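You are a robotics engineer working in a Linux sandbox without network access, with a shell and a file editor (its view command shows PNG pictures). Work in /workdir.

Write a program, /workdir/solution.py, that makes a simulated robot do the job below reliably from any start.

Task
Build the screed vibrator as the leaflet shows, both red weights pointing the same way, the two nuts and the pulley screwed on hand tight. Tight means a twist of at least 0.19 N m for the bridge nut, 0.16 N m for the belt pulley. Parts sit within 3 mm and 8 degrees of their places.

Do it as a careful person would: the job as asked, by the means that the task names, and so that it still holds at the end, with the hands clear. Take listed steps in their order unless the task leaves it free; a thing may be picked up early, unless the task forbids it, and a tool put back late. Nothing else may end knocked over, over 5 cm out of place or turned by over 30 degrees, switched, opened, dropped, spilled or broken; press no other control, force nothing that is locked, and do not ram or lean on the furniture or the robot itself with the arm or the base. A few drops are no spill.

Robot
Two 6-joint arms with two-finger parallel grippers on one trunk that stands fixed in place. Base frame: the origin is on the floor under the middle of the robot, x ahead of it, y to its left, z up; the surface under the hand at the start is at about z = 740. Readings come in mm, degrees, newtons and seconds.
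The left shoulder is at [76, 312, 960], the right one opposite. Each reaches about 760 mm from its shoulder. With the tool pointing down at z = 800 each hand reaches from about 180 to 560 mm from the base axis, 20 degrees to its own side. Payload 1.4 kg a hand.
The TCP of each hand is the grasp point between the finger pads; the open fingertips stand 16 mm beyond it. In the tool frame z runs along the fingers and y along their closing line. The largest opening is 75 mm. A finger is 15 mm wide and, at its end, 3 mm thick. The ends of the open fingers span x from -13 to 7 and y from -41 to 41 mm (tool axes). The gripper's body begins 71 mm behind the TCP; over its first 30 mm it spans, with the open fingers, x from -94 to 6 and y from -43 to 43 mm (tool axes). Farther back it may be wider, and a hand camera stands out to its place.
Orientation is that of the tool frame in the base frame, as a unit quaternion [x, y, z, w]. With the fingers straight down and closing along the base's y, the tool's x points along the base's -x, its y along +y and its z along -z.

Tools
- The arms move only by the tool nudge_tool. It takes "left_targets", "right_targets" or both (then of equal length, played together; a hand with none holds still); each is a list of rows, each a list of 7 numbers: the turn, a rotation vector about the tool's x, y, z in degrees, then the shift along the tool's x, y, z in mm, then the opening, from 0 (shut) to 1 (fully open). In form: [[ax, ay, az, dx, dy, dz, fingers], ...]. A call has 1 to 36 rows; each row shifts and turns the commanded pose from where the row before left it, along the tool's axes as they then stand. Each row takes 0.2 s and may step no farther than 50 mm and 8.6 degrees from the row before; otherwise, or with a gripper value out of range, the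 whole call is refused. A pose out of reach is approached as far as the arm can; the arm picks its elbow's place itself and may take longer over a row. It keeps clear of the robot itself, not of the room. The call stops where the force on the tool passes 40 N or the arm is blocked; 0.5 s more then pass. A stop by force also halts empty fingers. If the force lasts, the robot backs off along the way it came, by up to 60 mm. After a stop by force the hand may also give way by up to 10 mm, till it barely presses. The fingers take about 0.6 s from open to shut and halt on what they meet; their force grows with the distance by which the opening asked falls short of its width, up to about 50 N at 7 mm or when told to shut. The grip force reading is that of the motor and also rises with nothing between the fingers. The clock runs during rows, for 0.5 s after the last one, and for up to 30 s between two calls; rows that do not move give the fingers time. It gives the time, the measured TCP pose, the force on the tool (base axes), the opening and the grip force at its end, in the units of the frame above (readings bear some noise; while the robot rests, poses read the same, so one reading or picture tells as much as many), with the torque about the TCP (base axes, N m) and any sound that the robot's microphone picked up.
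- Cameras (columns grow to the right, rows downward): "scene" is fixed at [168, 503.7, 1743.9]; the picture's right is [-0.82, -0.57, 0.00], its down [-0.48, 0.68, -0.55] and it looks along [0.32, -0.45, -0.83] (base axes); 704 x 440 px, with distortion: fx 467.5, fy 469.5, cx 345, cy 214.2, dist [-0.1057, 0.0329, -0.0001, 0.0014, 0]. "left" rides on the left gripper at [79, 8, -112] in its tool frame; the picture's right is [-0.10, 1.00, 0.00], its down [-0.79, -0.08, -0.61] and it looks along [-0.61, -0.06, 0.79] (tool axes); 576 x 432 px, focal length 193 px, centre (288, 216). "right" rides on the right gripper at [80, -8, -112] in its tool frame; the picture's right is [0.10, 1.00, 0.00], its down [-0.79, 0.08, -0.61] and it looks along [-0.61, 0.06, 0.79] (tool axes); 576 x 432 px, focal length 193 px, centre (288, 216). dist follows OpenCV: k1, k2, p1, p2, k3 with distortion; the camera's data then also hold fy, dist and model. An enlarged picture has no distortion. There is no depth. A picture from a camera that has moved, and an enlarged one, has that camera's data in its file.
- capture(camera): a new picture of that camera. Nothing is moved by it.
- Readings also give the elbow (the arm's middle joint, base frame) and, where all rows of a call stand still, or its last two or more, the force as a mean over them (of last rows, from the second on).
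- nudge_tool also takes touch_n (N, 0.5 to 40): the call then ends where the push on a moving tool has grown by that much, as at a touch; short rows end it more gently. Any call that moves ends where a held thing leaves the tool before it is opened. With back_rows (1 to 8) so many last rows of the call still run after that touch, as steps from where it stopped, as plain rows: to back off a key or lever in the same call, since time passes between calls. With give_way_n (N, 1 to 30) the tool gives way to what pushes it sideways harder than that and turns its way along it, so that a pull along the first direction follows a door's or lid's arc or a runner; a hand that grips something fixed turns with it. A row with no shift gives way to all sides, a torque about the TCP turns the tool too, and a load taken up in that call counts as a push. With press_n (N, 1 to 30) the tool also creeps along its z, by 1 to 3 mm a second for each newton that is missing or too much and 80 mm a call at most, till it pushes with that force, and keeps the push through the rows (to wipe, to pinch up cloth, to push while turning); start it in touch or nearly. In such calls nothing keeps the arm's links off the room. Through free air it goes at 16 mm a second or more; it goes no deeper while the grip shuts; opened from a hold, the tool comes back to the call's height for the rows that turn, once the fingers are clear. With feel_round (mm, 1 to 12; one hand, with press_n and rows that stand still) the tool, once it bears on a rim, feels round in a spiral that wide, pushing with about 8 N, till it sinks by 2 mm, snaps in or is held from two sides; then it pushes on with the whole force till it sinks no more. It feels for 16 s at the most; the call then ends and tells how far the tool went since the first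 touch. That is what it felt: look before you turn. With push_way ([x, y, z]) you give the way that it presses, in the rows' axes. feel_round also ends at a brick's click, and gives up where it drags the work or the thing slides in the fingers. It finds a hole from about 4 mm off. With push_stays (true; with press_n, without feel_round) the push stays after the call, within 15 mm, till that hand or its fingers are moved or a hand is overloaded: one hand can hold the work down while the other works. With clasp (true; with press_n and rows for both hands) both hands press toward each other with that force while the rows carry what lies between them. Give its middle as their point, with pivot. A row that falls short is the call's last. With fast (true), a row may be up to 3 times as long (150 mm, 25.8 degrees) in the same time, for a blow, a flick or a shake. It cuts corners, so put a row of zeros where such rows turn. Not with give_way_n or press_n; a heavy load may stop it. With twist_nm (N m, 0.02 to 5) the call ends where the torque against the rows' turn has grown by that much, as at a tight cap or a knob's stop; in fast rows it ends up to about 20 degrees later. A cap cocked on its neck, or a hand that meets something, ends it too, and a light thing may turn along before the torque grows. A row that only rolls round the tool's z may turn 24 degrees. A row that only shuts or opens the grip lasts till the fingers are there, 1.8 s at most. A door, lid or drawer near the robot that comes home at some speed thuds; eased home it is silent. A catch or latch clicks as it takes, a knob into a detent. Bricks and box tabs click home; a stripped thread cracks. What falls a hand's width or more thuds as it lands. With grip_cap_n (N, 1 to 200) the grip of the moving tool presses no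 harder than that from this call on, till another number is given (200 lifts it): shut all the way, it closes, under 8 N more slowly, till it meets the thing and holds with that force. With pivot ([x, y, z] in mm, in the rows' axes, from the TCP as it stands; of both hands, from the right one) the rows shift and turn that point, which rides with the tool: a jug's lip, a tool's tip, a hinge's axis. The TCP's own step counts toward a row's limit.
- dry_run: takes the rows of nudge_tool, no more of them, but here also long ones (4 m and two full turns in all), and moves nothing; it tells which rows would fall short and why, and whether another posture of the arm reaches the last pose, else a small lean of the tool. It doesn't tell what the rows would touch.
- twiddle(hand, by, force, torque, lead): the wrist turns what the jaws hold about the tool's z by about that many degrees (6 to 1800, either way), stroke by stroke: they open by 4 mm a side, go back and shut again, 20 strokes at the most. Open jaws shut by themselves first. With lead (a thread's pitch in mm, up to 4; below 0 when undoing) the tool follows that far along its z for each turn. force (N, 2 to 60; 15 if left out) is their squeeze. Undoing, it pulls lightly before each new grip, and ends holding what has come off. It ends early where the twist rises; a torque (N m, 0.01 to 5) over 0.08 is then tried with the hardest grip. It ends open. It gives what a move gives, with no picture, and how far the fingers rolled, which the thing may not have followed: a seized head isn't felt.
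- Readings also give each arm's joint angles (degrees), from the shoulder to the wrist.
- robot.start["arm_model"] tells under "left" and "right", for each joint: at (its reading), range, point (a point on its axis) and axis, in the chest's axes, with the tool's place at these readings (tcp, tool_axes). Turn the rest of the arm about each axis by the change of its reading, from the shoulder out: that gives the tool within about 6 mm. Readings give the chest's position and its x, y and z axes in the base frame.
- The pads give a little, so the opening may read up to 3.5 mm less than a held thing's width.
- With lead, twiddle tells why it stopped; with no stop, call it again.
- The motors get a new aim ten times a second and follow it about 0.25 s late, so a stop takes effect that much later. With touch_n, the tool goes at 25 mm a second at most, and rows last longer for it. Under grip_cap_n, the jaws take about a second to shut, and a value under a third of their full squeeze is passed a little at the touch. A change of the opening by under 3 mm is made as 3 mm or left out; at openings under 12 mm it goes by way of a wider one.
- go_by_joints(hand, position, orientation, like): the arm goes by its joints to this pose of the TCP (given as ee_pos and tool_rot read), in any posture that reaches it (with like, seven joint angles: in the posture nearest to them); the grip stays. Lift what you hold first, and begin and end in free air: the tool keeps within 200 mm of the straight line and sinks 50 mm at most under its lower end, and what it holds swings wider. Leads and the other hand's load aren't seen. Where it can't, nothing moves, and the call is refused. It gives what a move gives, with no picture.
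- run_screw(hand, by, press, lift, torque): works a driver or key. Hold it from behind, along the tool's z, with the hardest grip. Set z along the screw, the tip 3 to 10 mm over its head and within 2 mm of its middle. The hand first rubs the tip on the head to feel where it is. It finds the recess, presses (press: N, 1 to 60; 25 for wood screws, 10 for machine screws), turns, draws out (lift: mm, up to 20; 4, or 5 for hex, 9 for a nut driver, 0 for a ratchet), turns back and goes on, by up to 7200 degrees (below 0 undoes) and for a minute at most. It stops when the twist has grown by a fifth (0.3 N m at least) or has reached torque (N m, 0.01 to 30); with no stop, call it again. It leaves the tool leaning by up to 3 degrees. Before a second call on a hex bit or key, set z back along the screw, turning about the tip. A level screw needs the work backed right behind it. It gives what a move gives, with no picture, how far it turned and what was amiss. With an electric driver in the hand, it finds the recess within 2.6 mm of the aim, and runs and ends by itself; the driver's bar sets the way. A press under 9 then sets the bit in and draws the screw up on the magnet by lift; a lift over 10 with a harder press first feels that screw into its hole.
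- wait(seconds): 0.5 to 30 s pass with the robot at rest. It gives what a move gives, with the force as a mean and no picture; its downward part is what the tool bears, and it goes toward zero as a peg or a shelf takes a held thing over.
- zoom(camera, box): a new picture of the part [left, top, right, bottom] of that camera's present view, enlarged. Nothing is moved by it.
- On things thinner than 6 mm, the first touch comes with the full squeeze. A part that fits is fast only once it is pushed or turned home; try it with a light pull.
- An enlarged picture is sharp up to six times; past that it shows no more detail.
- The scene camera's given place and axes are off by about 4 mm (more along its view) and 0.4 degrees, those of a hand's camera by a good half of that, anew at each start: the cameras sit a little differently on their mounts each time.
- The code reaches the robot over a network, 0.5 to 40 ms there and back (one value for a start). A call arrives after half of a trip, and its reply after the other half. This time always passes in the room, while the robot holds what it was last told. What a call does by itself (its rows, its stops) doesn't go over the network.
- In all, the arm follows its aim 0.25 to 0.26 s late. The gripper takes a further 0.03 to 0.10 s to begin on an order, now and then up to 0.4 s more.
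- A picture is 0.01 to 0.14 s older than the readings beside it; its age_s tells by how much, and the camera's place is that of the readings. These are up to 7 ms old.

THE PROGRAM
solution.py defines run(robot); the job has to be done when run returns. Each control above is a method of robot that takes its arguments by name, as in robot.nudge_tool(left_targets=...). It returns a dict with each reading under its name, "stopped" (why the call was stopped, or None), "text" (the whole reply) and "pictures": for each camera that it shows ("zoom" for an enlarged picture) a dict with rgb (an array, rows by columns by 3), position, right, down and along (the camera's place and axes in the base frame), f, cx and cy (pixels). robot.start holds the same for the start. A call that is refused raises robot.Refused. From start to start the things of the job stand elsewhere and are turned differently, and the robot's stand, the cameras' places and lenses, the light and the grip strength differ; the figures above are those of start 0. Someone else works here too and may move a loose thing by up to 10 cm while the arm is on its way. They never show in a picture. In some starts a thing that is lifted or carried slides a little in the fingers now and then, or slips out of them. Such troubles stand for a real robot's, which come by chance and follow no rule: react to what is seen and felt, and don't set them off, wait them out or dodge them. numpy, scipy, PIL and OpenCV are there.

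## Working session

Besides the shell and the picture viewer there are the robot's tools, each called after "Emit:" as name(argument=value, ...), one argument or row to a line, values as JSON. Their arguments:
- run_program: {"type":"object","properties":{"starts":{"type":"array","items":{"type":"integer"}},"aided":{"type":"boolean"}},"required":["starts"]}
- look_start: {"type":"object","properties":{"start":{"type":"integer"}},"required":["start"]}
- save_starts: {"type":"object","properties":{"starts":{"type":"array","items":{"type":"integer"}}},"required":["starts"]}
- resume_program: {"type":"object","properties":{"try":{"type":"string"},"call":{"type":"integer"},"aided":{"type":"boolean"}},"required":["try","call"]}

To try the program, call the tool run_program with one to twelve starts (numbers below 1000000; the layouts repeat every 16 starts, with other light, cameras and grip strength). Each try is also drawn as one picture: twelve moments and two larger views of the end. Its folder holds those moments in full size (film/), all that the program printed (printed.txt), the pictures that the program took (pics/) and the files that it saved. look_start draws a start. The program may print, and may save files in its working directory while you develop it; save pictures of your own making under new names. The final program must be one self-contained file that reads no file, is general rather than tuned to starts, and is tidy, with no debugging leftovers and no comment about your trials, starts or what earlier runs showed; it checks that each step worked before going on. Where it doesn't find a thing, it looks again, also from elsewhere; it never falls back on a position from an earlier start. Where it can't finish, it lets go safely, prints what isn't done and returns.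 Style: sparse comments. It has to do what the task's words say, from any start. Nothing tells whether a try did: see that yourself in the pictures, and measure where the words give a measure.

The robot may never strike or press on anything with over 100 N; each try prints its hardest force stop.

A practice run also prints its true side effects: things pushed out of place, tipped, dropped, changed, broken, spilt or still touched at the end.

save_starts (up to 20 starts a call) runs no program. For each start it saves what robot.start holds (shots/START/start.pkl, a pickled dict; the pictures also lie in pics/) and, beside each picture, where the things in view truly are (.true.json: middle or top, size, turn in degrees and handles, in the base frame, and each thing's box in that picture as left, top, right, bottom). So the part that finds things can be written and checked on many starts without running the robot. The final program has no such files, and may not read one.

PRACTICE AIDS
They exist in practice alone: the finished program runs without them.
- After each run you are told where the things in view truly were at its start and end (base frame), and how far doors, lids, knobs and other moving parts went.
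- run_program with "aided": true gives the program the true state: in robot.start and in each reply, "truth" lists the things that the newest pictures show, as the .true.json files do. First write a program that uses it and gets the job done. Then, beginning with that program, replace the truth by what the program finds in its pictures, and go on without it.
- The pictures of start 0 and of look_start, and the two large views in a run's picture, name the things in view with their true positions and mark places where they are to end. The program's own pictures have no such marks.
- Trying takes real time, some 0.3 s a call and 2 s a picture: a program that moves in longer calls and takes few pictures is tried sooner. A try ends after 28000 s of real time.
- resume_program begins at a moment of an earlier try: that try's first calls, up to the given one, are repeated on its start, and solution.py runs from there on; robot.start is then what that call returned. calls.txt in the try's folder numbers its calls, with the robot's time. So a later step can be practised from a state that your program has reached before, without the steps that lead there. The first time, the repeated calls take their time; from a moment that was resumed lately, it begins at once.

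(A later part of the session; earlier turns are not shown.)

```bash
cd /workdir; ls -la . src dev | head -100; wc -l src/*.py; cat build.py; cat dev/dbg.py; cat dev/ed.py
```

```text
.:
total 120
drwxr-xr-x  9 agent agent  4096 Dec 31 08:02 .
drwxr-xr-x 22 root  root   4096 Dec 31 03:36 ..
-rw-r--r--  1 agent agent   585 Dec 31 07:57 build.py
drwxr-xr-x  2 agent agent  4096 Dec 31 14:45 dev
-rw-r--r--  1 agent agent   612 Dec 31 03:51 mont.py
drwxr-xr-x  2 agent agent  4096 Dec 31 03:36 pics
drwxr-xr-x 75 agent agent  4096 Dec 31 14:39 runs
drwxr-xr-x 18 agent agent  4096 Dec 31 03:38 shots
-rw-r--r--  1 agent agent 73394 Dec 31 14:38 solution.py
drwxr-xr-x  2 agent agent  4096 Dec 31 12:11 src
drwxr-xr-x  3 agent agent  4096 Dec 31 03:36 start0
drwxr-xr-x  2 agent agent  4096 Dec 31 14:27 v

dev:
total 260
drwxr-xr-x 2 agent agent  4096 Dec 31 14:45 .
drwxr-xr-x 9 agent agent  4096 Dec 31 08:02 ..
-rw-r--r-- 1 agent agent  1937 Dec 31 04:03 cal0.py
-rw-r--r-- 1 agent agent   615 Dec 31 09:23 calls.py
-rw-r--r-- 1 agent agent   707 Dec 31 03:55 cam0.py
-rw-r--r-- 1 agent agent   727 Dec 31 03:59 data.py
-rw-r--r-- 1 agent agent  4641 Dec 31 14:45 dbg.py
-rw-r--r-- 1 agent agent  1241 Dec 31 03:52 e1.py
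-rw-r--r-- 1 agent agent   813 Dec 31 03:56 e2.py
-rw-r--r-- 1 agent agent  2054 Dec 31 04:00 e3.py
-rw-r--r-- 1 agent agent  1058 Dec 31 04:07 e4.py
-rw-r--r-- 1 agent agent   352 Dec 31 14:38 ed.py
-rw-r--r-- 1 agent agent  1687 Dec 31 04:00 err1.py
-rw-r--r-- 1 agent agent  1506 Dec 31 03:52 explib.py
-rw-r--r-- 1 agent agent  1103 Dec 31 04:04 fing0.py
-rw-r--r-- 1 agent agent  1856 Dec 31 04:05 fing1.py
-rw-r--r-- 1 agent agent  3511 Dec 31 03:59 fitbase.py
-rw-r--r-- 1 agent agent  2977 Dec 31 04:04 fitparts.py
-rw-r--r-- 1 agent agent  3844 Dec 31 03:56 kin.py
-rw-r--r-- 1 agent agent   905 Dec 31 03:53 kin0.py
-rw-r--r-- 1 agent agent 74008 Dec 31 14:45 lib.py
-rw-r--r-- 1 agent agent   839 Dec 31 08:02 m1.py
-rw-r--r-- 1 agent agent  1096 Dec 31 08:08 m2.py
-rw-r--r-- 1 agent agent   445 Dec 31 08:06 m3.py
-rw-r--r-- 1 agent agent  1368 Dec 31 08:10 m4.py
-rw-r--r-- 1 agent agent  6021 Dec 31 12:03 m5.py
-rw-r--r-- 1 agent agent   720 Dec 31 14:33 m6.py
-rw-r--r-- 1 agent agent   840 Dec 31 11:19 off.py
-rw-r--r-- 1 agent agent  1482 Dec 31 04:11 stiff.py
-rw-r--r-- 1 agent agent  1012 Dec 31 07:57 t1.py
-rw-r--r-- 1 agent agent  1290 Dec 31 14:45 t10.py
-rw-r--r-- 1 agent agent  4343 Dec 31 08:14 t2.py
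-rw-r--r-- 1 agent agent   756 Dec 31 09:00 t3.py
-rw-r--r-- 1 agent agent   623 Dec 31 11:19 t4.py
-rw-r--r-- 1 agent agent   909 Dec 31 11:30 t5.py
-rw-r--r-- 1 agent agent   924 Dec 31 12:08 t6.py
-rw-r--r-- 1 agent agent   373 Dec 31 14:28 t7.py
-rw-r--r-- 1 agent agent   384 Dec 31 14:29 t8.py
-rw-r--r-- 1 agent agent  1252 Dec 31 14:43 t9.py
-rw-r--r-- 1 agent agent  9434 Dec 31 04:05 vis.py
-rw-r--r-- 1 agent agent  4956 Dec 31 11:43 x.py

src:
total 88
drwxr-xr-x 2 agent agent  4096 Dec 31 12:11 .
drwxr-xr-x 9 agent agent  4096 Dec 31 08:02 ..
-rw-r--r-- 1 agent agent  4121 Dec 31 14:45 a_geo.py
-rw-r--r-- 1 agent agent 15009 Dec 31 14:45 b_shapes.py
-rw-r--r-- 1 agent agent  8139 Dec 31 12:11 c_vision.py
-rw-r--r-- 1 agent agent  9433 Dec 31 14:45 d_hand.py
-rw-r--r-- 1 agent agent 10868 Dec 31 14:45 e_bench.py
-rw-r--r-- 1 agent agent 10693 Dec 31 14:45 f_survey.py
-rw-r--r-- 1 agent agent 11104 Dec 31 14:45 g_plan.py
-rw-r--r-- 1 agent agent     0 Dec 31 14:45 h_skills.py
  149 src/a_geo.py
  309 src/b_shapes.py
  141 src/c_vision.py
  196 src/d_hand.py
  232 src/e_bench.py
  195 src/f_survey.py
  224 src/g_plan.py
    0 src/h_skills.py
 1446 total
#!/usr/bin/env python3
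"""build.py [main]  : dev build with dev/<main>.py appended;  build.py final : strip #DBG"""
import sys,glob,re,os
os.chdir('/workdir')
src=''.join(open(f).read() for f in sorted(glob.glob('src/*.py')))
mode=sys.argv[1] if len(sys.argv)>1 else 'lib'
open('dev/lib.py','w').write(src+open('dev/dbg.py').read())
if mode=='final':
    src=''.join(l for l in src.splitlines(True) if '#DBG' not in l).rstrip()+'\n'
    open('solution.py','w').write(src)
elif mode!='lib':
    open('solution.py','w').write(src+open('dev/dbg.py').read()+open(f'dev/{mode}.py').read())

# ======== development only ========
import pickle, os, time, glob, json
np.set_printoptions(precision=2,suppress=True,linewidth=170)
def draw(view,shape,T,im=None,scale=1.5,others=(),col=None):
    if im is None: im=cv2.resize(view.rgb,None,fx=scale,fy=scale,interpolation=cv2.INTER_CUBIC)
    P,D,_=view.edges(shape,T,others)
    if len(P):
        X=apply(T,P); uv=view.pixels(X); n=(view.pixels(X+.2*D@T[:3,:3].T)-uv)[:,::-1]*(1,-1); n/=np.linalg.norm(n,axis=1)[:,None]+1e-9
        d,w=view.match(uv,n,1.)
        for p,q in zip((uv+.5)*scale-.5,w): cv2.circle(im,tuple(np.round(p*16).astype(int)),14,col or ((0,255,0) if q>.3 else (255,0,255)),-1,cv2.LINE_AA,4)
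    return im
T0=time.time(); CALLS=[]; KEPT=[0]
QUIET=set()
def log(*a):
    if a[0] in QUIET: return
    print(f'[{len(CALLS)}]',*[(round(x,2) if isinstance(x,float) else x) for x in a],flush=True)
def keep(name,view,shape,T,others=()):
    KEPT[0]+=1
    os.makedirs('k',exist_ok=True)
    cv2.imwrite(f'k/{len(CALLS):04d}_{name}.jpg',draw(view,shape,T,others=others)[...,::-1],[1,88])
class Rec:
    def __init__(s,robot):
        s.r=robot; s.start=robot.start; s.Refused=robot.Refused; s.truth=robot.start.get('truth')
    def __getattr__(s,n):
        f=getattr(s.r,n)
        def g(**k):
            t=time.time(); r=f(**k)
            d={a:b for a,b in r.items() if a!='pictures'}; d['pictures']={a:{c:x for c,x in b.items() if c!='rgb'} for a,b in r.get('pictures',{}).items()}
            d['real']=time.time()-t; CALLS.append((n,k,d))
            if r.get('truth'): s.truth=r['truth']
            return r
        return g
def savelog(): pickle.dump(CALLS,open('log.pkl','wb'))
def extra(r): return [l for l in r['text'].split('\n') if not l.startswith(('left_','right_','chest','clock')) and 'joints allow' not in l]
KINDS={'sealed bearing':BEARING,'vibrator shaft':SHAFT,'eccentric weight':WEIGHT,'brass spacer':SPACER,'bearing bridge':BRIDGE,'bridge nut':NUT,'belt pulley':PULLEY,'shaft block':BLOCK}
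def from_truth(t):
    k=KINDS[t['name']]
    return Part(k,frame(rz(t['yaw']+(30 if k is NUT else 0)),(*t['centre'][:2],740))@shift(*np.negative(k.middle)))
def seed(b,truth):
    b.parts=[from_truth(t) for t in truth if t['name'] in KINDS]
    if not any(p.kind is BLOCK for p in b.parts): b.parts.append(Part(BLOCK,b.base.pose@shift(80,200)))
def dump(b,name):
    st=dict(ground=b.ground,base=b.base.pose,level=b.level,clutter=b.clutter,parts=[('lying' if p.kind is LYING_SHAFT else p.kind.name,p.pose,p.state,p.in_hand) for p in b.parts],
      sightings=[(h.name,*r) for h,*r in b.sightings],
      hands=[{**{k:v for k,v in h.__dict__.items() if k not in('robot','held','reply')},'held':b.parts.index(h.held) if h.held else None} for h in b.hands])
    pickle.dump(st,open(f'{name}.pkl','wb')); print('STATE',name,'call',len(CALLS),flush=True)
def restore(robot,path):
    st=pickle.load(open(path,'rb')); b=Bench.__new__(Bench); b.robot=robot; K={k.name:k for k in KINDS.values()}; K['lying']=LYING_SHAFT
    b.base=Part(BASE,st['base'],'fixture'); b.level=st['level']; b.clutter=st['clutter']
    b.parts=[Part(K[n],p,s,i) for n,p,s,i in st['parts']]; b.hands=[]
    for d in st['hands']:
        h=Hand.__new__(Hand); h.__dict__.update(d); h.robot=robot; h.held=None if d['held'] is None else b.parts[d['held']]; b.hands.append(h)
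    b.ground=st.get('ground'); b.failures=[]
    H={h.name:h for h in b.hands}; b.sightings=[(H[n],*r[:2]) for n,*r in st['sightings']]
    return b
def tr(robot,name,near=(520,50)):
    c=[t for t in robot.truth or [] if t['name']==name]
    if not c: return None
    t=min(c,key=lambda t:norm(np.array(t['centre'])[:2]-near)); return [*t['centre'],t.get('tilt'),t['yaw']]

def keep_mask(name,view,colours,bench,tried):
    im=view.rgb.copy(); w=colours.wood; im[~w]=(im[~w]*.7+np.array((0,30,70))).astype(np.uint8)
    im=cv2.resize(im,None,fx=1.5,fy=1.5)
    for shape,T in bench.screens(view): draw(view,shape,T,im)
    for uv in tried: cv2.drawMarker(im,tuple((uv*1.5).astype(int)),(255,0,0))
    os.makedirs('k',exist_ok=True); cv2.imwrite(f'k/{len(CALLS):04d}_{name}.jpg',im[...,::-1],[1,85])
def keep_map(sv,name='map'):
    im=np.zeros((*sv.seen.shape,3),np.uint8); im[sv.seen]=(90,90,90); im[sv.bare]=(70,130,170); b=sv.bench
    P=sv.grid.reshape(-1,3)+(b.level+5)*UP
    for boxes,col in ((b.clutter,(0,0,255)),([x for p in [b.base,*b.parts] for x in p.boxes()],(0,255,0))):
        for bx in boxes: im[(Obstacles([bx],0).gaps(P)[0]<0).reshape(sv.seen.shape)]=col
    os.makedirs('k',exist_ok=True); cv2.imwrite(f'k/{name}.png',cv2.resize(im.transpose(1,0,2)[::-1,::-1],None,fx=2,fy=2,interpolation=0))
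def sub(f,a,b,n=1):
    f='/workdir/'+f; s=open(f).read(); assert a in s,(f,a); open(f,'w').write(s.replace(a,b,n))
def span(f,a,b,new):
    """replace from the start of a up to (not including) b; b=None -> to the end"""
    f='/workdir/'+f; s=open(f).read(); i=s.index(a); j=len(s) if b is None else s.index(b,i+1); open(f,'w').write(s[:i]+new+s[j:])
```

```bash
cd /workdir; cat src/a_geo.py src/b_shapes.py
```

```text
"""Assembles the screed vibrator with two soft arms, guided by their hand cameras.

Poses are 4x4 matrices in mm and degrees. The arms' joint offsets are calibrated on the
fixed base plate, and every fine move is corrected from edge fits of the parts' outlines.
"""
from dataclasses import dataclass, replace
from itertools import permutations, product

import cv2
import numpy as np
from scipy.optimize import least_squares
from scipy.spatial import ConvexHull
from scipy.spatial.transform import Rotation

SIDE = {"left": 1, "right": -1}
NOMINAL_BENCH = 740.0
UP = np.array([0.0, 0.0, 1.0])


class Trouble(Exception):
    """A step did not work out."""


# ---------------------------------------------------------------- frames and kinematics

def cos_sin(angle):
    return np.cos(np.radians(angle)), np.sin(np.radians(angle))


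def rx(angle):
    c, s = cos_sin(angle)
    return np.array([[1, 0, 0], [0, c, -s], [0, s, c]])


def ry(angle):
    c, s = cos_sin(angle)
    return np.array([[c, 0, s], [0, 1, 0], [-s, 0, c]])


def rz(angle):
    c, s = cos_sin(angle)
    return np.array([[c, -s, 0], [s, c, 0], [0, 0, 1]])


def rot(vector):
    return cv2.Rodrigues(np.radians(np.asarray(vector, float)))[0]


def rotvec(T):
    return Rotation.from_matrix(T[:3, :3]).as_rotvec(degrees=True)


def frame(R=None, p=(0, 0, 0)):
    T = np.eye(4)
    if R is not None:
        T[:3, :3] = R
    T[:3, 3] = p
    return T


def shift(x=0.0, y=0.0, z=0.0):
    return frame(p=(x, y, z))


def spin(angle):
    return frame(rz(angle))


def inv(T):
    return frame(T[:3, :3].T, -T[:3, :3].T @ T[:3, 3])


def apply(T, points):
    return np.asarray(points, float) @ T[:3, :3].T + T[:3, 3]


def norm(v):
    return float(np.linalg.norm(v))


def wrap(angle, period=360):
    return (angle + period / 2) % period - period / 2


def bearing_of(v):
    return float(np.degrees(np.arctan2(v[1], v[0])))


def lean_of(T):
    return float(np.degrees(np.arccos(np.clip(T[2, 2], -1, 1))))


def upright(T):
    axis = np.cross(T[:3, 2], UP)
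    return frame(rot(axis / max(norm(axis), 1e-9) * lean_of(T)) @ T[:3, :3], T[:3, 3])


def about(point, R):
    return shift(*point) @ frame(R) @ shift(*np.negative(point))


def tool_axes(heading, tilt, roll=0):
    """Fingers down, then tilted to point along the heading; the camera trails."""
    return rz(heading) @ ry(180 - tilt) @ rz(roll)


def between(A, B, step, turn):
    """Poses from A (left out) to B, at most step and turn apart."""
    D = inv(A) @ B
    v = rotvec(D)
    n = int(max(1, np.ceil(norm(D[:3, 3]) / step), np.ceil(norm(v) / turn)))
    return [A @ frame(rot(v * i / n), D[:3, 3] * i / n) for i in range(1, n + 1)]


UPPER_ARM, FOREARM, WRIST, HAND = 264.0, np.array([-60.0, 0, 245]), 74.0, np.array([44, 0, 166.4])


def shoulder(side):
    return np.array([60.0, 300.0 * side, 960.0])


def forward(side, q):
    pitch = ry(q[1] + q[2] + q[3])
    R = pitch @ rx(q[4]) @ rz(q[5])
    p = (20, 0, 0) + UPPER_ARM * ry(q[1])[:, 2] + ry(q[1] + q[2]) @ FOREARM + WRIST * pitch[:, 2] + R @ HAND
    return frame(rz(q[0]), shoulder(side)) @ frame(R, p)


def inverse(side, T):
    """Joint angles for a tool pose; beyond reach the elbow comes out straight."""
    w = T[:3, 3] - T[:3, :3] @ HAND - shoulder(side)
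    swing = bearing_of(w)
    M = rz(-swing) @ T[:3, :3]
    pitch = np.arctan2(M[0, 2], M[2, 2]) % (2 * np.pi)
    r, z = np.hypot(w[0], w[1]) - 20 - WRIST * np.sin(pitch), w[2] - WRIST * np.cos(pitch)
    fore = norm(FOREARM)
    bend = np.arccos(np.clip((r * r + z * z - UPPER_ARM ** 2 - fore ** 2) / (2 * UPPER_ARM * fore), -1, 1))
    lift = np.arctan2(r, z) - np.arctan2(fore * np.sin(bend), UPPER_ARM + fore * np.cos(bend))
    elbow = bend + np.arctan2(-FOREARM[0], FOREARM[2])
    rest = lift, elbow, pitch - lift - elbow, -np.arcsin(np.clip(M[1, 2], -1, 1)), np.arctan2(M[1, 0], M[1, 1])
    return np.array([swing, *np.degrees(rest)])


def joint_margin(side, q):
    low, high = (-66, -80, 24, -85, -82, -114), (140, 112, 165, 85, 82, 114)
    q = q * (side, 1, 1, 1, 1, 1)
    return float(min((q - low).min(), (high - q).min()))


# ---------------------------------------------------------------- shapes

def arc(radius, start, stop, count):
    return radius * np.column_stack(cos_sin(np.linspace(start, stop, count)))


def hexagon(flats, turn=0):
    return arc(flats / np.sqrt(3), turn, turn + 300, 6)


def rounded(hx, hy, radius):
    corner = arc(radius, 0, 90, 5) + (hx - radius, hy - radius)
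    return np.vstack([corner, corner[::-1] * (-1, 1), -corner, corner[::-1] * (1, -1)])


class Outline:
    """A circle (given by its radius) or a convex polygon around the origin."""

    def __init__(self, form):
        self.radius = float(form) if np.isscalar(form) else None
        self.xy = arc(form, 0, 352.5, 48) if self.radius else np.array(form, float)
        self.sides = np.roll(self.xy, -1, 0) - self.xy
        self.lengths = np.hypot(*self.sides.T)
        self.extent = np.hypot(*self.xy.T).max()
        dense = self.along(self.lengths.sum() / 400)[0]
        angles = np.arctan2(dense[:, 1], dense[:, 0])
        self.polar = np.sort(angles), np.hypot(*dense.T)[np.argsort(angles)]

    def along(self, step):
        ends = np.r_[0, np.cumsum(self.lengths)]
        n = max(12, int(ends[-1] / step))
        if self.radius:
            unit = arc(1, 0, 360 - 360 / n, n)
            return self.radius * unit, unit[:, ::-1] * (-1, 1)
        t = (np.arange(n) + 0.5) / n * ends[-1]
        i = np.searchsorted(ends, t) - 1
        way = self.sides[i] / self.lengths[i, None]
        return self.xy[i] + way * (t - ends[i])[:, None], way

    def depth(self, x, y):
        return (self.radius or np.interp(np.arctan2(y, x), *self.polar)) - np.hypot(x, y)


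class Solid:
    """Upright prism. Edges to fit: t(op), b(ottom), s(ides), and the bore's top (i) and bottom (j)."""

    def __init__(self, form, z0, z1, bore=None, at=(0, 0), edges="tbsij", step=1.5):
        self.outer, self.bore = Outline(form), None if bore is None else Outline(bore)
        self.z0, self.z1, self.at, self.edges, self.step = z0, z1, np.array(at, float), edges, step
        points, ways = [np.zeros((0, 3))], [np.zeros((0, 3))]
        for key, outline, z in (("t", self.outer, z1), ("b", self.outer, z0), ("i", self.bore, z1), ("j", self.bore, z0)):
            if key in edges and outline:
                p, d = outline.along(step)
                points.append(np.c_[p + self.at, np.full(len(p), z)])
                ways.append(np.c_[d, np.zeros(len(p))])
        self.points, self.ways = np.vstack(points), np.vstack(ways)
        rim = self.outer.along(9)[0] + self.at
        self.surface = np.vstack([np.c_[rim, np.full(len(rim), z)] for z in np.linspace(z0, z1, int((z1 - z0) / 15) + 2)])

    def samples(self, eye):
        if "s" not in self.edges:
            return self.points, self.ways
        e, xy = eye[:2] - self.at, self.outer.xy
        if self.outer.radius:
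            half = np.degrees(np.arccos(min(1, self.outer.radius / max(norm(e), 1e-6))))
            xy = arc(self.outer.radius, bearing_of(e) - half, bearing_of(e) + half, 2)
        elif len(xy) != 6:
            seen = np.arctan2((xy - e) @ (-e[1], e[0]), (e - xy) @ e)
            xy = xy[[seen.argmin(), seen.argmax()]]
        n = max(2, int((self.z1 - self.z0) / self.step))
        z = self.z0 + (np.arange(n) + 0.5) / n * (self.z1 - self.z0)
        sides = np.c_[np.repeat(xy + self.at, n, 0), np.tile(z, len(xy))]
        return np.vstack([self.points, sides]), np.vstack([self.ways, np.tile(UP, (len(sides), 1))])

    def hides(self, points, eye):
        ray = eye - points
        rise = np.where(abs(ray[:, 2]) < 1e-6, 1e-6, ray[:, 2])
        ta, tb = (self.z0 + 0.15 - points[:, 2]) / rise, (self.z1 - 0.15 - points[:, 2]) / rise
        p, run = points[:, :2] - self.at, (ray[:, :2] ** 2).sum(1) + 1e-9
        middle = -(p * ray[:, :2]).sum(1) / run
        miss = ((p + middle[:, None] * ray[:, :2]) ** 2).sum(1)
        half = np.sqrt(np.maximum(0, self.outer.extent ** 2 - miss) / run)
        t0 = np.maximum(np.clip(np.minimum(ta, tb), 0, 1), middle - half)
        t1 = np.minimum(np.clip(np.maximum(ta, tb), 0, 1), middle + half)
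        k, hidden = np.flatnonzero(t1 > t0), np.zeros(len(points), bool)
        if len(k):
            t = t0[k, None] + (t1 - t0)[k, None] * np.linspace(0, 1, 9)
            x, y = p[k, :1] + t * ray[k, :1], p[k, 1:] + t * ray[k, 1:2]
            inside = self.outer.depth(x, y) > 0.25
            if self.bore:
                inside &= self.bore.depth(x, y) < -0.25
            hidden[k] = inside.any(1)
        return hidden


class Moved:
    """A solid in another pose."""

    def __init__(self, body, pose):
        self.body, self.pose, self.surface = body, pose, apply(pose, body.surface)

    def samples(self, eye):
        points, ways = self.body.samples(apply(inv(self.pose), eye))
        return apply(self.pose, points), ways @ self.pose[:3, :3].T

    def hides(self, points, eye):
        return self.body.hides(apply(inv(self.pose), points), apply(inv(self.pose), eye))


class Wire:
    """A polyline of edges that hides nothing."""

    def __init__(self, corners, step=1.2):
        corners = np.array(corners, float)
        sides = np.diff(corners, axis=0)
        lengths = np.linalg.norm(sides, axis=1)
        counts = np.maximum(4, lengths / step).astype(int)
        self.points = np.vstack([a + d * (np.arange(n)[:, None] + 0.5) / n for a, d, n in zip(corners, sides, counts)])
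        self.ways = np.repeat(sides / lengths[:, None], counts, 0)

    def samples(self, eye):
        return self.points, self.ways

    def hides(self, points, eye):
        return np.zeros(len(points), bool)


class Hull:
    """A convex body that only hides."""

    def __init__(self, corners):
        self.surface = np.array(corners, float)
        self.planes = np.unique(ConvexHull(corners).equations.round(6), axis=0)

    def hides(self, points, eye):
        a = points @ self.planes[:, :3].T + self.planes[:, 3]
        b = self.planes[:, :3] @ eye + self.planes[:, 3]
        t = a / np.where(a == b, 1e-9, a - b)
        enter = np.where((a > 0) & (b <= 0), t, 0).max(1)
        leave = np.where((a <= 0) & (b > 0), t, 1).min(1)
        return (enter < leave) & ~((a > 0) & (b > 0)).any(1)


def box(hx, hy, z0, z1, radius=0.0, at=(0, 0)):
    """An obstacle with rounded upright edges: pose, half sizes, radius."""
    return shift(*at, (z0 + z1) / 2), (hx, hy, (z1 - z0) / 2), radius


def drum(radius, z0, z1, at=(0, 0)):
    return box(radius, radius, z0, z1, radius, at)


@dataclass(eq=False)
class Kind:
    name: str
    shape: list
    boxes: list
    height: float
    period: int = 0          # turn that maps it onto itself; 0 if round
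    width: float = 0.0       # between the fingers
    tip: float = 3.0         # height of the fingertips on it
    grip_at: tuple = (0, 0)
    grip_turns: tuple = ()   # headings of the hand, in its axes; any if empty
    tilts: tuple = (8, 15, 22, 29, 36, 42, 48)
    middle: tuple = (0, 0)
    sure: float = 0.62       # quality of a fit that identifies it

    def __post_init__(self):
        self.surface = np.vstack([body.surface for body in self.shape])
        self.radius = np.hypot(*(self.surface[:, :2] - self.middle).T).max()


POST_Y, STUD_TOP, BRIDGE_LEVEL, SEAT_FLOOR = 72.0, 118.7, 89.8, 18.8
SHAFT_LEVEL, SHAFT_TOP = 19.0, 121.0
POSTS = [(0, -POST_Y), (0, POST_Y)]


def base_shape():
    shape = [Solid(rounded(50, 100, 8.6), 0, 11.7, edges="tb", step=4),
             Solid(26.9, 11.7, 24.7, bore=20.35, edges="tbi", step=3),
             Solid(20.35, 11.7, SEAT_FLOOR, bore=10.9, edges="ti", step=3)]
    shape += [Solid(12.1, 11.7, 12.7, at=at, edges="t", step=3) for at in product((-35, 35), (-82, 82))]
    for at in POSTS:
        shape += [Solid(12.9, 17.7, BRIDGE_LEVEL, at=at, edges="ts", step=3),
                  Solid(15.9, 11.7, 12.7, at=at, edges="b", step=4),
                  Solid(7.9, BRIDGE_LEVEL, STUD_TOP - 1.5, at=at, edges="bs", step=2),
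                  Solid(6.4, STUD_TOP - 1.5, STUD_TOP, at=at, edges="t", step=2)]
    return shape


def bridge_shape():
    corner = arc(12, 0, 90, 4) + (4, 4)
    arm = np.vstack([corner, [(-54, 16), (-54, -16)], corner[::-1] * (1, -1)])
    shape = [Solid(26.87, 0, 14, bore=12.85, edges="ti", step=2),
             *(Solid(arm * s, 0, 14, bore=8.47, at=(POST_Y * s, 0), edges="ti", step=2) for s in (-1, 1))]
    for body, other in permutations(shape, 2):
        outside = other.outer.depth(*(body.points[:, :2] - other.at).T) < 0
        body.points, body.ways = body.points[outside], body.ways[outside]
    return shape


WEIGHT_OUTLINE = np.vstack([[(24, -11.8)], arc(18.07, 30, 150, 7), [(-24, -11.8)], arc(52, 242.5, 297.5, 9)])
SIXTHS = tuple(range(0, 360, 60))

BASE = Kind("base", base_shape(),
            [box(50, 100, 0, 13, 8), drum(27, 0, 24.7), *(drum(7, 0, 22, at) for at in product((-35, 35), (-82, 82))),
             *(drum(13, 0, BRIDGE_LEVEL, at) for at in POSTS), *(drum(8, 0, STUD_TOP, at) for at in POSTS)], 11.7, 180)
BEARING = Kind("bearing",
               [Solid(20, 0, 11.15, bore=8.7, edges="t", step=2), Solid(18.86, 11.15, 12, bore=9.3, edges="t", step=2),
                Solid(16.75, 11.9, 12, bore=12.03, edges="ti"), Solid(11.5, 11.15, 12, bore=9.28, edges="i")],
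               [drum(20, 0, 12)], 12, width=40, tip=5)
SHAFT = Kind("shaft",
             [Solid(8.35, 0, 12, edges=""), Solid(15, 12, 17.2, edges="t"), Solid(14.3, 17.2, 17.9, edges=""),
              Solid(hexagon(19.1), 17.9, 69.1, edges="tbs"), Solid(8.35, 69.1, 89.8, edges="tbs"),
              Solid(5.9, 90.8, 100.5, edges="s"), Solid(4.42, 100.5, 102, edges="t")],
             [drum(15, 0, 18), drum(11, 0, 69), drum(8.5, 0, 102)], 102, 60, width=19.1, tip=52, grip_turns=SIXTHS,
             tilts=(8, 15, 22, 29, 36, 44, 52, 60), sure=0.55)
LAID_DOWN = frame(ry(95), (0, 0, 11.5)) @ shift(z=-58)
LYING_SHAFT = Kind("shaft",
                   [Moved(body, LAID_DOWN) for body in
                    (Solid(8.35, 0.8, 12, edges="bs"), Solid(15, 12, 17.2, edges="tbs"), Solid(10.7, 17.9, 69.1, edges="s"),
                     Solid(8.35, 69.1, 89.8, edges="ts"), Solid(5.9, 90.8, 101, edges="ts"))],
                   [(LAID_DOWN @ T, half, radius) for T, half, radius in SHAFT.boxes], 30, 360,
                   width=20.5, grip_turns=(0, 180), tilts=(-32, -26, 8, 22, 36, 42), middle=(-7, 0), sure=0.58)
WEIGHT = Kind("weight", [Solid(WEIGHT_OUTLINE, 0, 18, bore=hexagon(19.67))],
              [box(24, 21, 0, 18, 4, (0, -31)), drum(18.1, 0, 18)], 18, 360,
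              width=48, tip=4, grip_at=(0, -24), grip_turns=(90, 270), middle=(0, -17))
SPACER = Kind("spacer", [Solid(16, 0.56, 12.35, bore=11.6, edges="tb"), Solid(15.37, 12.35, 13, bore=12.15, edges="ti")],
              [drum(16, 0, 13)], 13, width=32)
BRIDGE = Kind("bridge", bridge_shape(), [box(88, 16, 0, 14, 12), drum(27, 0, 14)], 14, 180,
              width=53.8, grip_turns=tuple(a + b for a in (0, 180) for b in (0, -12, 12, -24, 24)))
NUT = Kind("nut", [Solid(hexagon(24), 0, 13, bore=8.23, edges="ti", step=1)], [drum(13.5, 0, 13)], 13, 60,
           width=24, tip=4, grip_turns=SIXTHS, sure=0.76)
PULLEY = Kind("pulley",
              [Solid(28, 0.4, 4.4, edges="tbs"), Solid(18, 4.4, 15.4, edges=""), Solid(28, 15.4, 19.4, bore=22, edges="bs"),
               Solid(27.5, 19.4, 20, bore=22, edges="ti"), Solid(22, 16, 17, edges=""), Solid(11, 17, 20, bore=6.34, edges="ti")],
              [drum(28, 0, 20)], 20, width=56, tip=2)
BLOCK = Kind("block", [Solid(rounded(40, 40, 4.3), 0, 30, bore=9, edges="tbi", step=2.5)], [box(40, 40, 0, 30)], 30, 90)
PARTS_LIST = {"bearing": 2, "shaft": 1, "weight": 2, "spacer": 1, "bridge": 1, "nut": 2, "pulley": 1}


# ---------------------------------------------------------------- the gripper

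FULL_OPENING = 75.0
FINGER_LEVELS = (15.0, -13.0, -37.0, -47.0, -63.0)
FINGER_BACK = (-7.5, -40.0, -68.0, -94.0, -94.0)
FINGER_THICKNESS = (3.0, 7.6, 17.5, 24.0, 34.0)
FINGER_FRONT = 6.2
PAD = np.array([-1.0, 0.0, 9.0])
TIP_CORNERS = np.array(list(product((5.9, -7.4), (-2.8, 2.8), [14.8])))


def finger_edges(opening):
    corners = np.array([(5.8, 17.2, -36), (5.8, 7.56, -12.7), (5.9, 2.7, 14.6), (5.9, 0, 14.6), (-7.4, 0, 14.6), (-38.1, 0, -29)])
    return [Wire((corners + (0, opening / 2 + 0.1, 0)) * (1, s, 1)) for s in (-1, 1)]


def gripper_hulls(opening):
    sections = [np.array(list(product((back - 1, FINGER_FRONT + 0.5), (opening / 2, opening / 2 + thick + 1), [z + 0.3])))
                for z, back, thick in zip(FINGER_LEVELS, FINGER_BACK, FINGER_THICKNESS)]
    hulls = [Hull(np.vstack([sections[i], sections[j]]) * (1, s, 1)) for i, j in ((0, 1), (1, 4)) for s in (-1, 1)]
    return hulls + [Hull(list(product((-94, 10), (-46, 46), (-62, -104)))), Hull(list(product((-76, -10), (-32, 32), (-104, -240))))]


def shell(xs, ys, zs, step):
    axes = [np.linspace(a, b, int(abs(b - a) / step) + 2) for a, b in (xs, ys, zs)]
    grid = np.array(list(product(*axes)))
    return grid[((grid == grid.min(0)) | (grid == grid.max(0))).any(1)]


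def finger_cloud():
    slices = []
    for z in (15, 11, 7, 2, -4, -11, -19, -28, -37, -47, -55):
        back, thick = (np.interp(-z, np.negative(FINGER_LEVELS), v) for v in (FINGER_BACK, FINGER_THICKNESS))
        slices.append(np.c_[np.unique(shell((back, FINGER_FRONT), (0, thick), (0, 0), 7 if z > 0 else 12)[:, :2], axis=0)])
        slices[-1] = np.c_[slices[-1], np.full(len(slices[-1]), z)]
    return np.vstack(slices)


FINGER_CLOUD = finger_cloud()
BODY_CLOUD = np.vstack([shell((-94, 8), (-43, 43), (-64, -101), 13), shell((-76, -12), (-32, 32), (-110, -250), 33),
                        shell((0, 70), (-8, 8), (-118, -134), 17), shell((72, 100), (-22, 22), (-106, -138), 15)])
ABOVE_TIPS = np.r_[np.tile(FINGER_CLOUD[:, 2] < -10, 2), np.ones(len(BODY_CLOUD), bool)]


def gripper_cloud(opening):
    finger = FINGER_CLOUD + (0, opening / 2, 0)
    return np.vstack([finger, finger * (1, -1, 1), BODY_CLOUD])


class Obstacles:
    def __init__(self, boxes, floor):
        poses, halves, radii = zip(*boxes)
        self.into, self.floor = np.array([inv(T) for T in poses]), floor
        self.half, self.radius = np.array(halves, float)[:, None], np.array(radii, float)[:, None]

    def gaps(self, points, pick=slice(None)):
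        into, radius = self.into[pick], self.radius[pick]
        d = abs(points @ into[:, :3, :3].transpose(0, 2, 1) + into[:, None, :3, 3]) - self.half[pick]
        x, y = d[..., 0] + radius, d[..., 1] + radius
        flat = np.hypot(np.maximum(x, 0), np.maximum(y, 0)) + np.minimum(np.maximum(x, y), 0) - radius
        return np.hypot(np.maximum(flat, 0), np.maximum(d[..., 2], 0)) + np.minimum(np.maximum(flat, d[..., 2]), 0)

    def clearance(self, points, enough=40.0):
        middle = (points.min(0) + points.max(0)) / 2
        near = self.gaps(middle[None])[:, 0] < np.linalg.norm(points - middle, axis=1).max() + enough
        return float(self.gaps(points, near).min(initial=enough))
```

```bash
cd /workdir; cat src/c_vision.py
```

```text
# ---------------------------------------------------------------- edge fitting

@dataclass
class Fit:
    pose: np.ndarray     # in the camera's frame
    quality: float       # share of the expected edges that are there
    seen: float = 0.0    # share of the unobstructed edges that are in view


def hidden_by(shape, points, eye):
    return np.any([body.hides(points, eye) for body in shape], 0)


def disc(radius, cell, levels=(0,)):
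    axis = np.arange(-int(radius / cell), int(radius / cell) + 1) * cell
    grid = np.stack(np.meshgrid(axis, axis, levels), -1).reshape(-1, 3)
    return grid[np.hypot(grid[:, 0], grid[:, 1]) <= radius + cell / 2]


class View:
    """A picture; poses of things are in the camera's frame."""

    def __init__(self, picture):
        self.rgb, self.f = picture["rgb"], picture["f"]
        self.centre = np.array([picture["cx"], picture["cy"]]) - 0.5
        self.size = np.array(self.rgb.shape[1::-1])
        axes = np.array([picture["right"], picture["down"], picture["along"]], float).T
        self.told = frame(Rotation.from_matrix(axes).as_matrix(), picture["position"])
        self.image = cv2.GaussianBlur(np.sqrt(self.rgb.astype(np.float32) + 8) * 16, (0, 0), 0.8)
        self.blockers, self.joints, self.hand = [], None, None

    def pixels(self, X):
        return self.f * X[..., :2] / np.maximum(X[..., 2:], 1e-3) + self.centre

    def covers(self, X):
        uv = self.pixels(X)
        return (X[..., 2] > 20) & ((uv > 3) & (uv < self.size - 4)).all(-1)

    def shows(self, X, others=()):
        keep = self.covers(X)
        for shape, T in (*others, *self.blockers):
            keep[keep] = ~hidden_by(shape, apply(inv(T), X[keep]), inv(T)[:3, 3])
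        return keep

    def sample(self, uv, image=None):
        uv = uv.astype(np.float32)
        return cv2.remap(self.image if image is None else image, uv[..., 0], uv[..., 1],
                         cv2.INTER_LINEAR, borderMode=cv2.BORDER_REPLICATE)

    def silhouette(self, things, grow=0):
        mask = np.zeros(self.rgb.shape[:2], np.uint8)
        for shape, T in things:
            for X in (apply(T, body.surface) for body in shape):
                if X[:, 2].min() > 10:
                    cv2.fillConvexPoly(mask, cv2.convexHull(self.pixels(X).round().astype(np.int32)), 1)
        return cv2.dilate(mask, np.ones((2 * grow + 1,) * 2)) > 0

    def edges(self, shape, T, others=()):
        """Visible edge points and directions of a shape, and the share of them that nothing else hides."""
        eye = inv(T)[:3, 3]
        points, ways = (np.vstack(a) for a in zip(*(body.samples(eye) for body in shape)))
        sight = (eye - points) / np.linalg.norm(eye - points, axis=1)[:, None]
        own = ~hidden_by(shape, points, eye) & (abs((sight * ways).sum(1)) < 0.98)
        keep = self.shows(apply(T, points[own]), others)
        return points[own][keep], ways[own][keep], keep.sum() / max(1, own.sum())

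    def match(self, uv, normals, sigma):
        """Offset along each normal to the likeliest edge, and its weight."""
        reach = int(2.5 * sigma + 2)
        k = np.arange(-reach, reach + 0.1, 0.5)
        line, along = uv[:, None] + k[:, None] * normals[:, None], normals[:, None, ::-1] * (1, -1)
        profile = sum(self.sample(line + o * along) for o in (-1.5, 0, 1.5)) / 3
        slope = np.linalg.norm(profile[:, 2:] - profile[:, :-2], axis=2)
        a, b, c = slope[:, :-2], slope[:, 1:-1], slope[:, 2:]
        peak = (b >= a) & (b > c)
        at = np.where(peak, k[2:-2] + 0.25 * (a - c) / np.minimum(a - 2 * b + c, -1e-6), 0)
        weight = peak * b * b / (b * b + 100) * np.exp(-0.5 * (at / sigma) ** 2)
        best = np.arange(len(uv)), weight.argmax(1)
        return at[best], weight[best]

    def refine(self, shape, T, spread, sigmas=(5, 4, 3, 2, 1.5, 1, 1), others=(), prior=None):
        """Fits a pose to the edges; spread is its prior's sigmas (turns, shifts) in the shape's axes."""
        prior, stiffness = T if prior is None else prior, np.diag(1 / np.square(np.array(spread, float)))
        for sigma in sigmas:
            points, ways, seen = self.edges(shape, T, others)
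            if len(points) < 12:
                return Fit(T, 0.0)
            X = apply(T, points)
            uv = self.pixels(X)
            normals = (self.pixels(X + 0.2 * ways @ T[:3, :3].T) - uv)[:, ::-1] * (1, -1)
            normals /= np.linalg.norm(normals, axis=1)[:, None] + 1e-9
            offset, weight = self.match(uv, normals, sigma)
            pull = np.c_[normals, -(normals * X[:, :2]).sum(1) / X[:, 2]] * self.f / X[:, 2:] @ T[:3, :3]
            J, E, x = np.c_[np.radians(np.cross(points, pull)), pull], inv(T) @ prior, np.zeros(6)
            back = stiffness @ np.r_[rotvec(E), E[:3, 3]]
            for _ in range(4):
                w = weight / (1 + ((offset - J @ x) / (0.5 * sigma)) ** 2) / (1 + sigma) ** 2
                x = np.linalg.solve(J.T @ (J * w[:, None]) + stiffness, J.T @ (w * offset) + back)
            T = T @ frame(rot(x[:3]), x[3:])
        return Fit(T, float(np.mean(np.minimum(1, 2 * weight) * (abs(offset - J @ x) < 1))), seen)

    def directions(self, coarse):
        """Edge directions at a coarser scale, as complex numbers with the doubled angle."""
        small = cv2.resize(self.image, None, fx=1 / coarse, fy=1 / coarse, interpolation=cv2.INTER_AREA)
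        gx, gy = (cv2.Sobel(small, cv2.CV_32F, *d, scale=0.125) for d in ((1, 0), (0, 1)))
        xx, yy, xy = (gx * gx).sum(2), (gy * gy).sum(2), (gx * gy).sum(2)
        doubled = cv2.GaussianBlur(np.dstack([yy - xx, -2 * xy]) / (xx + yy + 150)[..., None], (0, 0), 0.8)
        return np.pad(doubled[..., 0] + 1j * doubled[..., 1], 1)

    def scan(self, shape, poses, moves, coarse, others=(), count=3):
        """Tries each of the poses at each of the shifts; gives the best ones."""
        directions, moves, found = self.directions(coarse), np.asarray(moves, np.float32), []
        for T in poses:
            points, ways, _ = self.edges(shape, T, others)
            if len(points) < 12:
                continue
            pick = np.linspace(0, len(points) - 1, min(len(points), 100)).astype(int)
            X = apply(T, points[pick]).astype(np.float32)
            along = (self.pixels(X + 0.2 * ways[pick] @ T[:3, :3].T) - self.pixels(X)) @ (1, 1j)
            scale = np.float32(self.f / coarse) / np.maximum(X[:, 2] + moves[:, 2:], 1)
            u, v = (np.clip((X[:, k] + moves[:, k:k + 1]) * scale + np.float32((self.centre[k] + 0.5) / coarse + 1),
                            0, directions.shape[1 - k] - 1).astype(np.int32) for k in (0, 1))
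            score = (directions[v, u] @ np.exp(-2j * np.angle(along)).astype(np.complex64)).real / len(X)
            for _ in range(min(len(moves), count if len(poses) < 4 else 1)):
                best = score.argmax()
                found.append((float(score[best]), shift(*moves[best]) @ T))
                score[np.linalg.norm(moves - moves[best], axis=1) < 4 * coarse * X[:, 2].mean() / self.f] = -1
        return [T for _, T in sorted(found, key=lambda hit: -hit[0])[:count]]

    def find(self, shape, poses, moves, cell, spread, others=(), count=3):
        """The best fit among the poses and shifts, which lie about a cell apart."""
        coarse = max(1.0, cell * self.f / apply(poses[0], np.vstack([body.surface for body in shape]))[:, 2].mean())
        sigmas = (*np.geomspace(np.clip(1.5 * coarse, 3, 9), 1, 7), 1)
        fits = [self.refine(shape, T, spread, sigmas, others) for T in self.scan(shape, poses, moves, coarse, others, count)]
        return max(fits, key=lambda fit: fit.quality, default=Fit(poses[0], 0.0))

    def locate(self, kind, guess, radius, spread, turns=(0,), lifts=(0,), cell=0.7, others=(), count=3):
        """Finds a thing that stands about like guess, within radius and at one of the turns and lifts."""
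        middle = shift(*kind.middle)
        poses = [guess @ middle @ spin(turn) @ inv(middle) for turn in turns]
        return self.find(kind.shape, poses, disc(radius, cell, lifts) @ guess[:3, :3].T, cell, spread, others, count)
```

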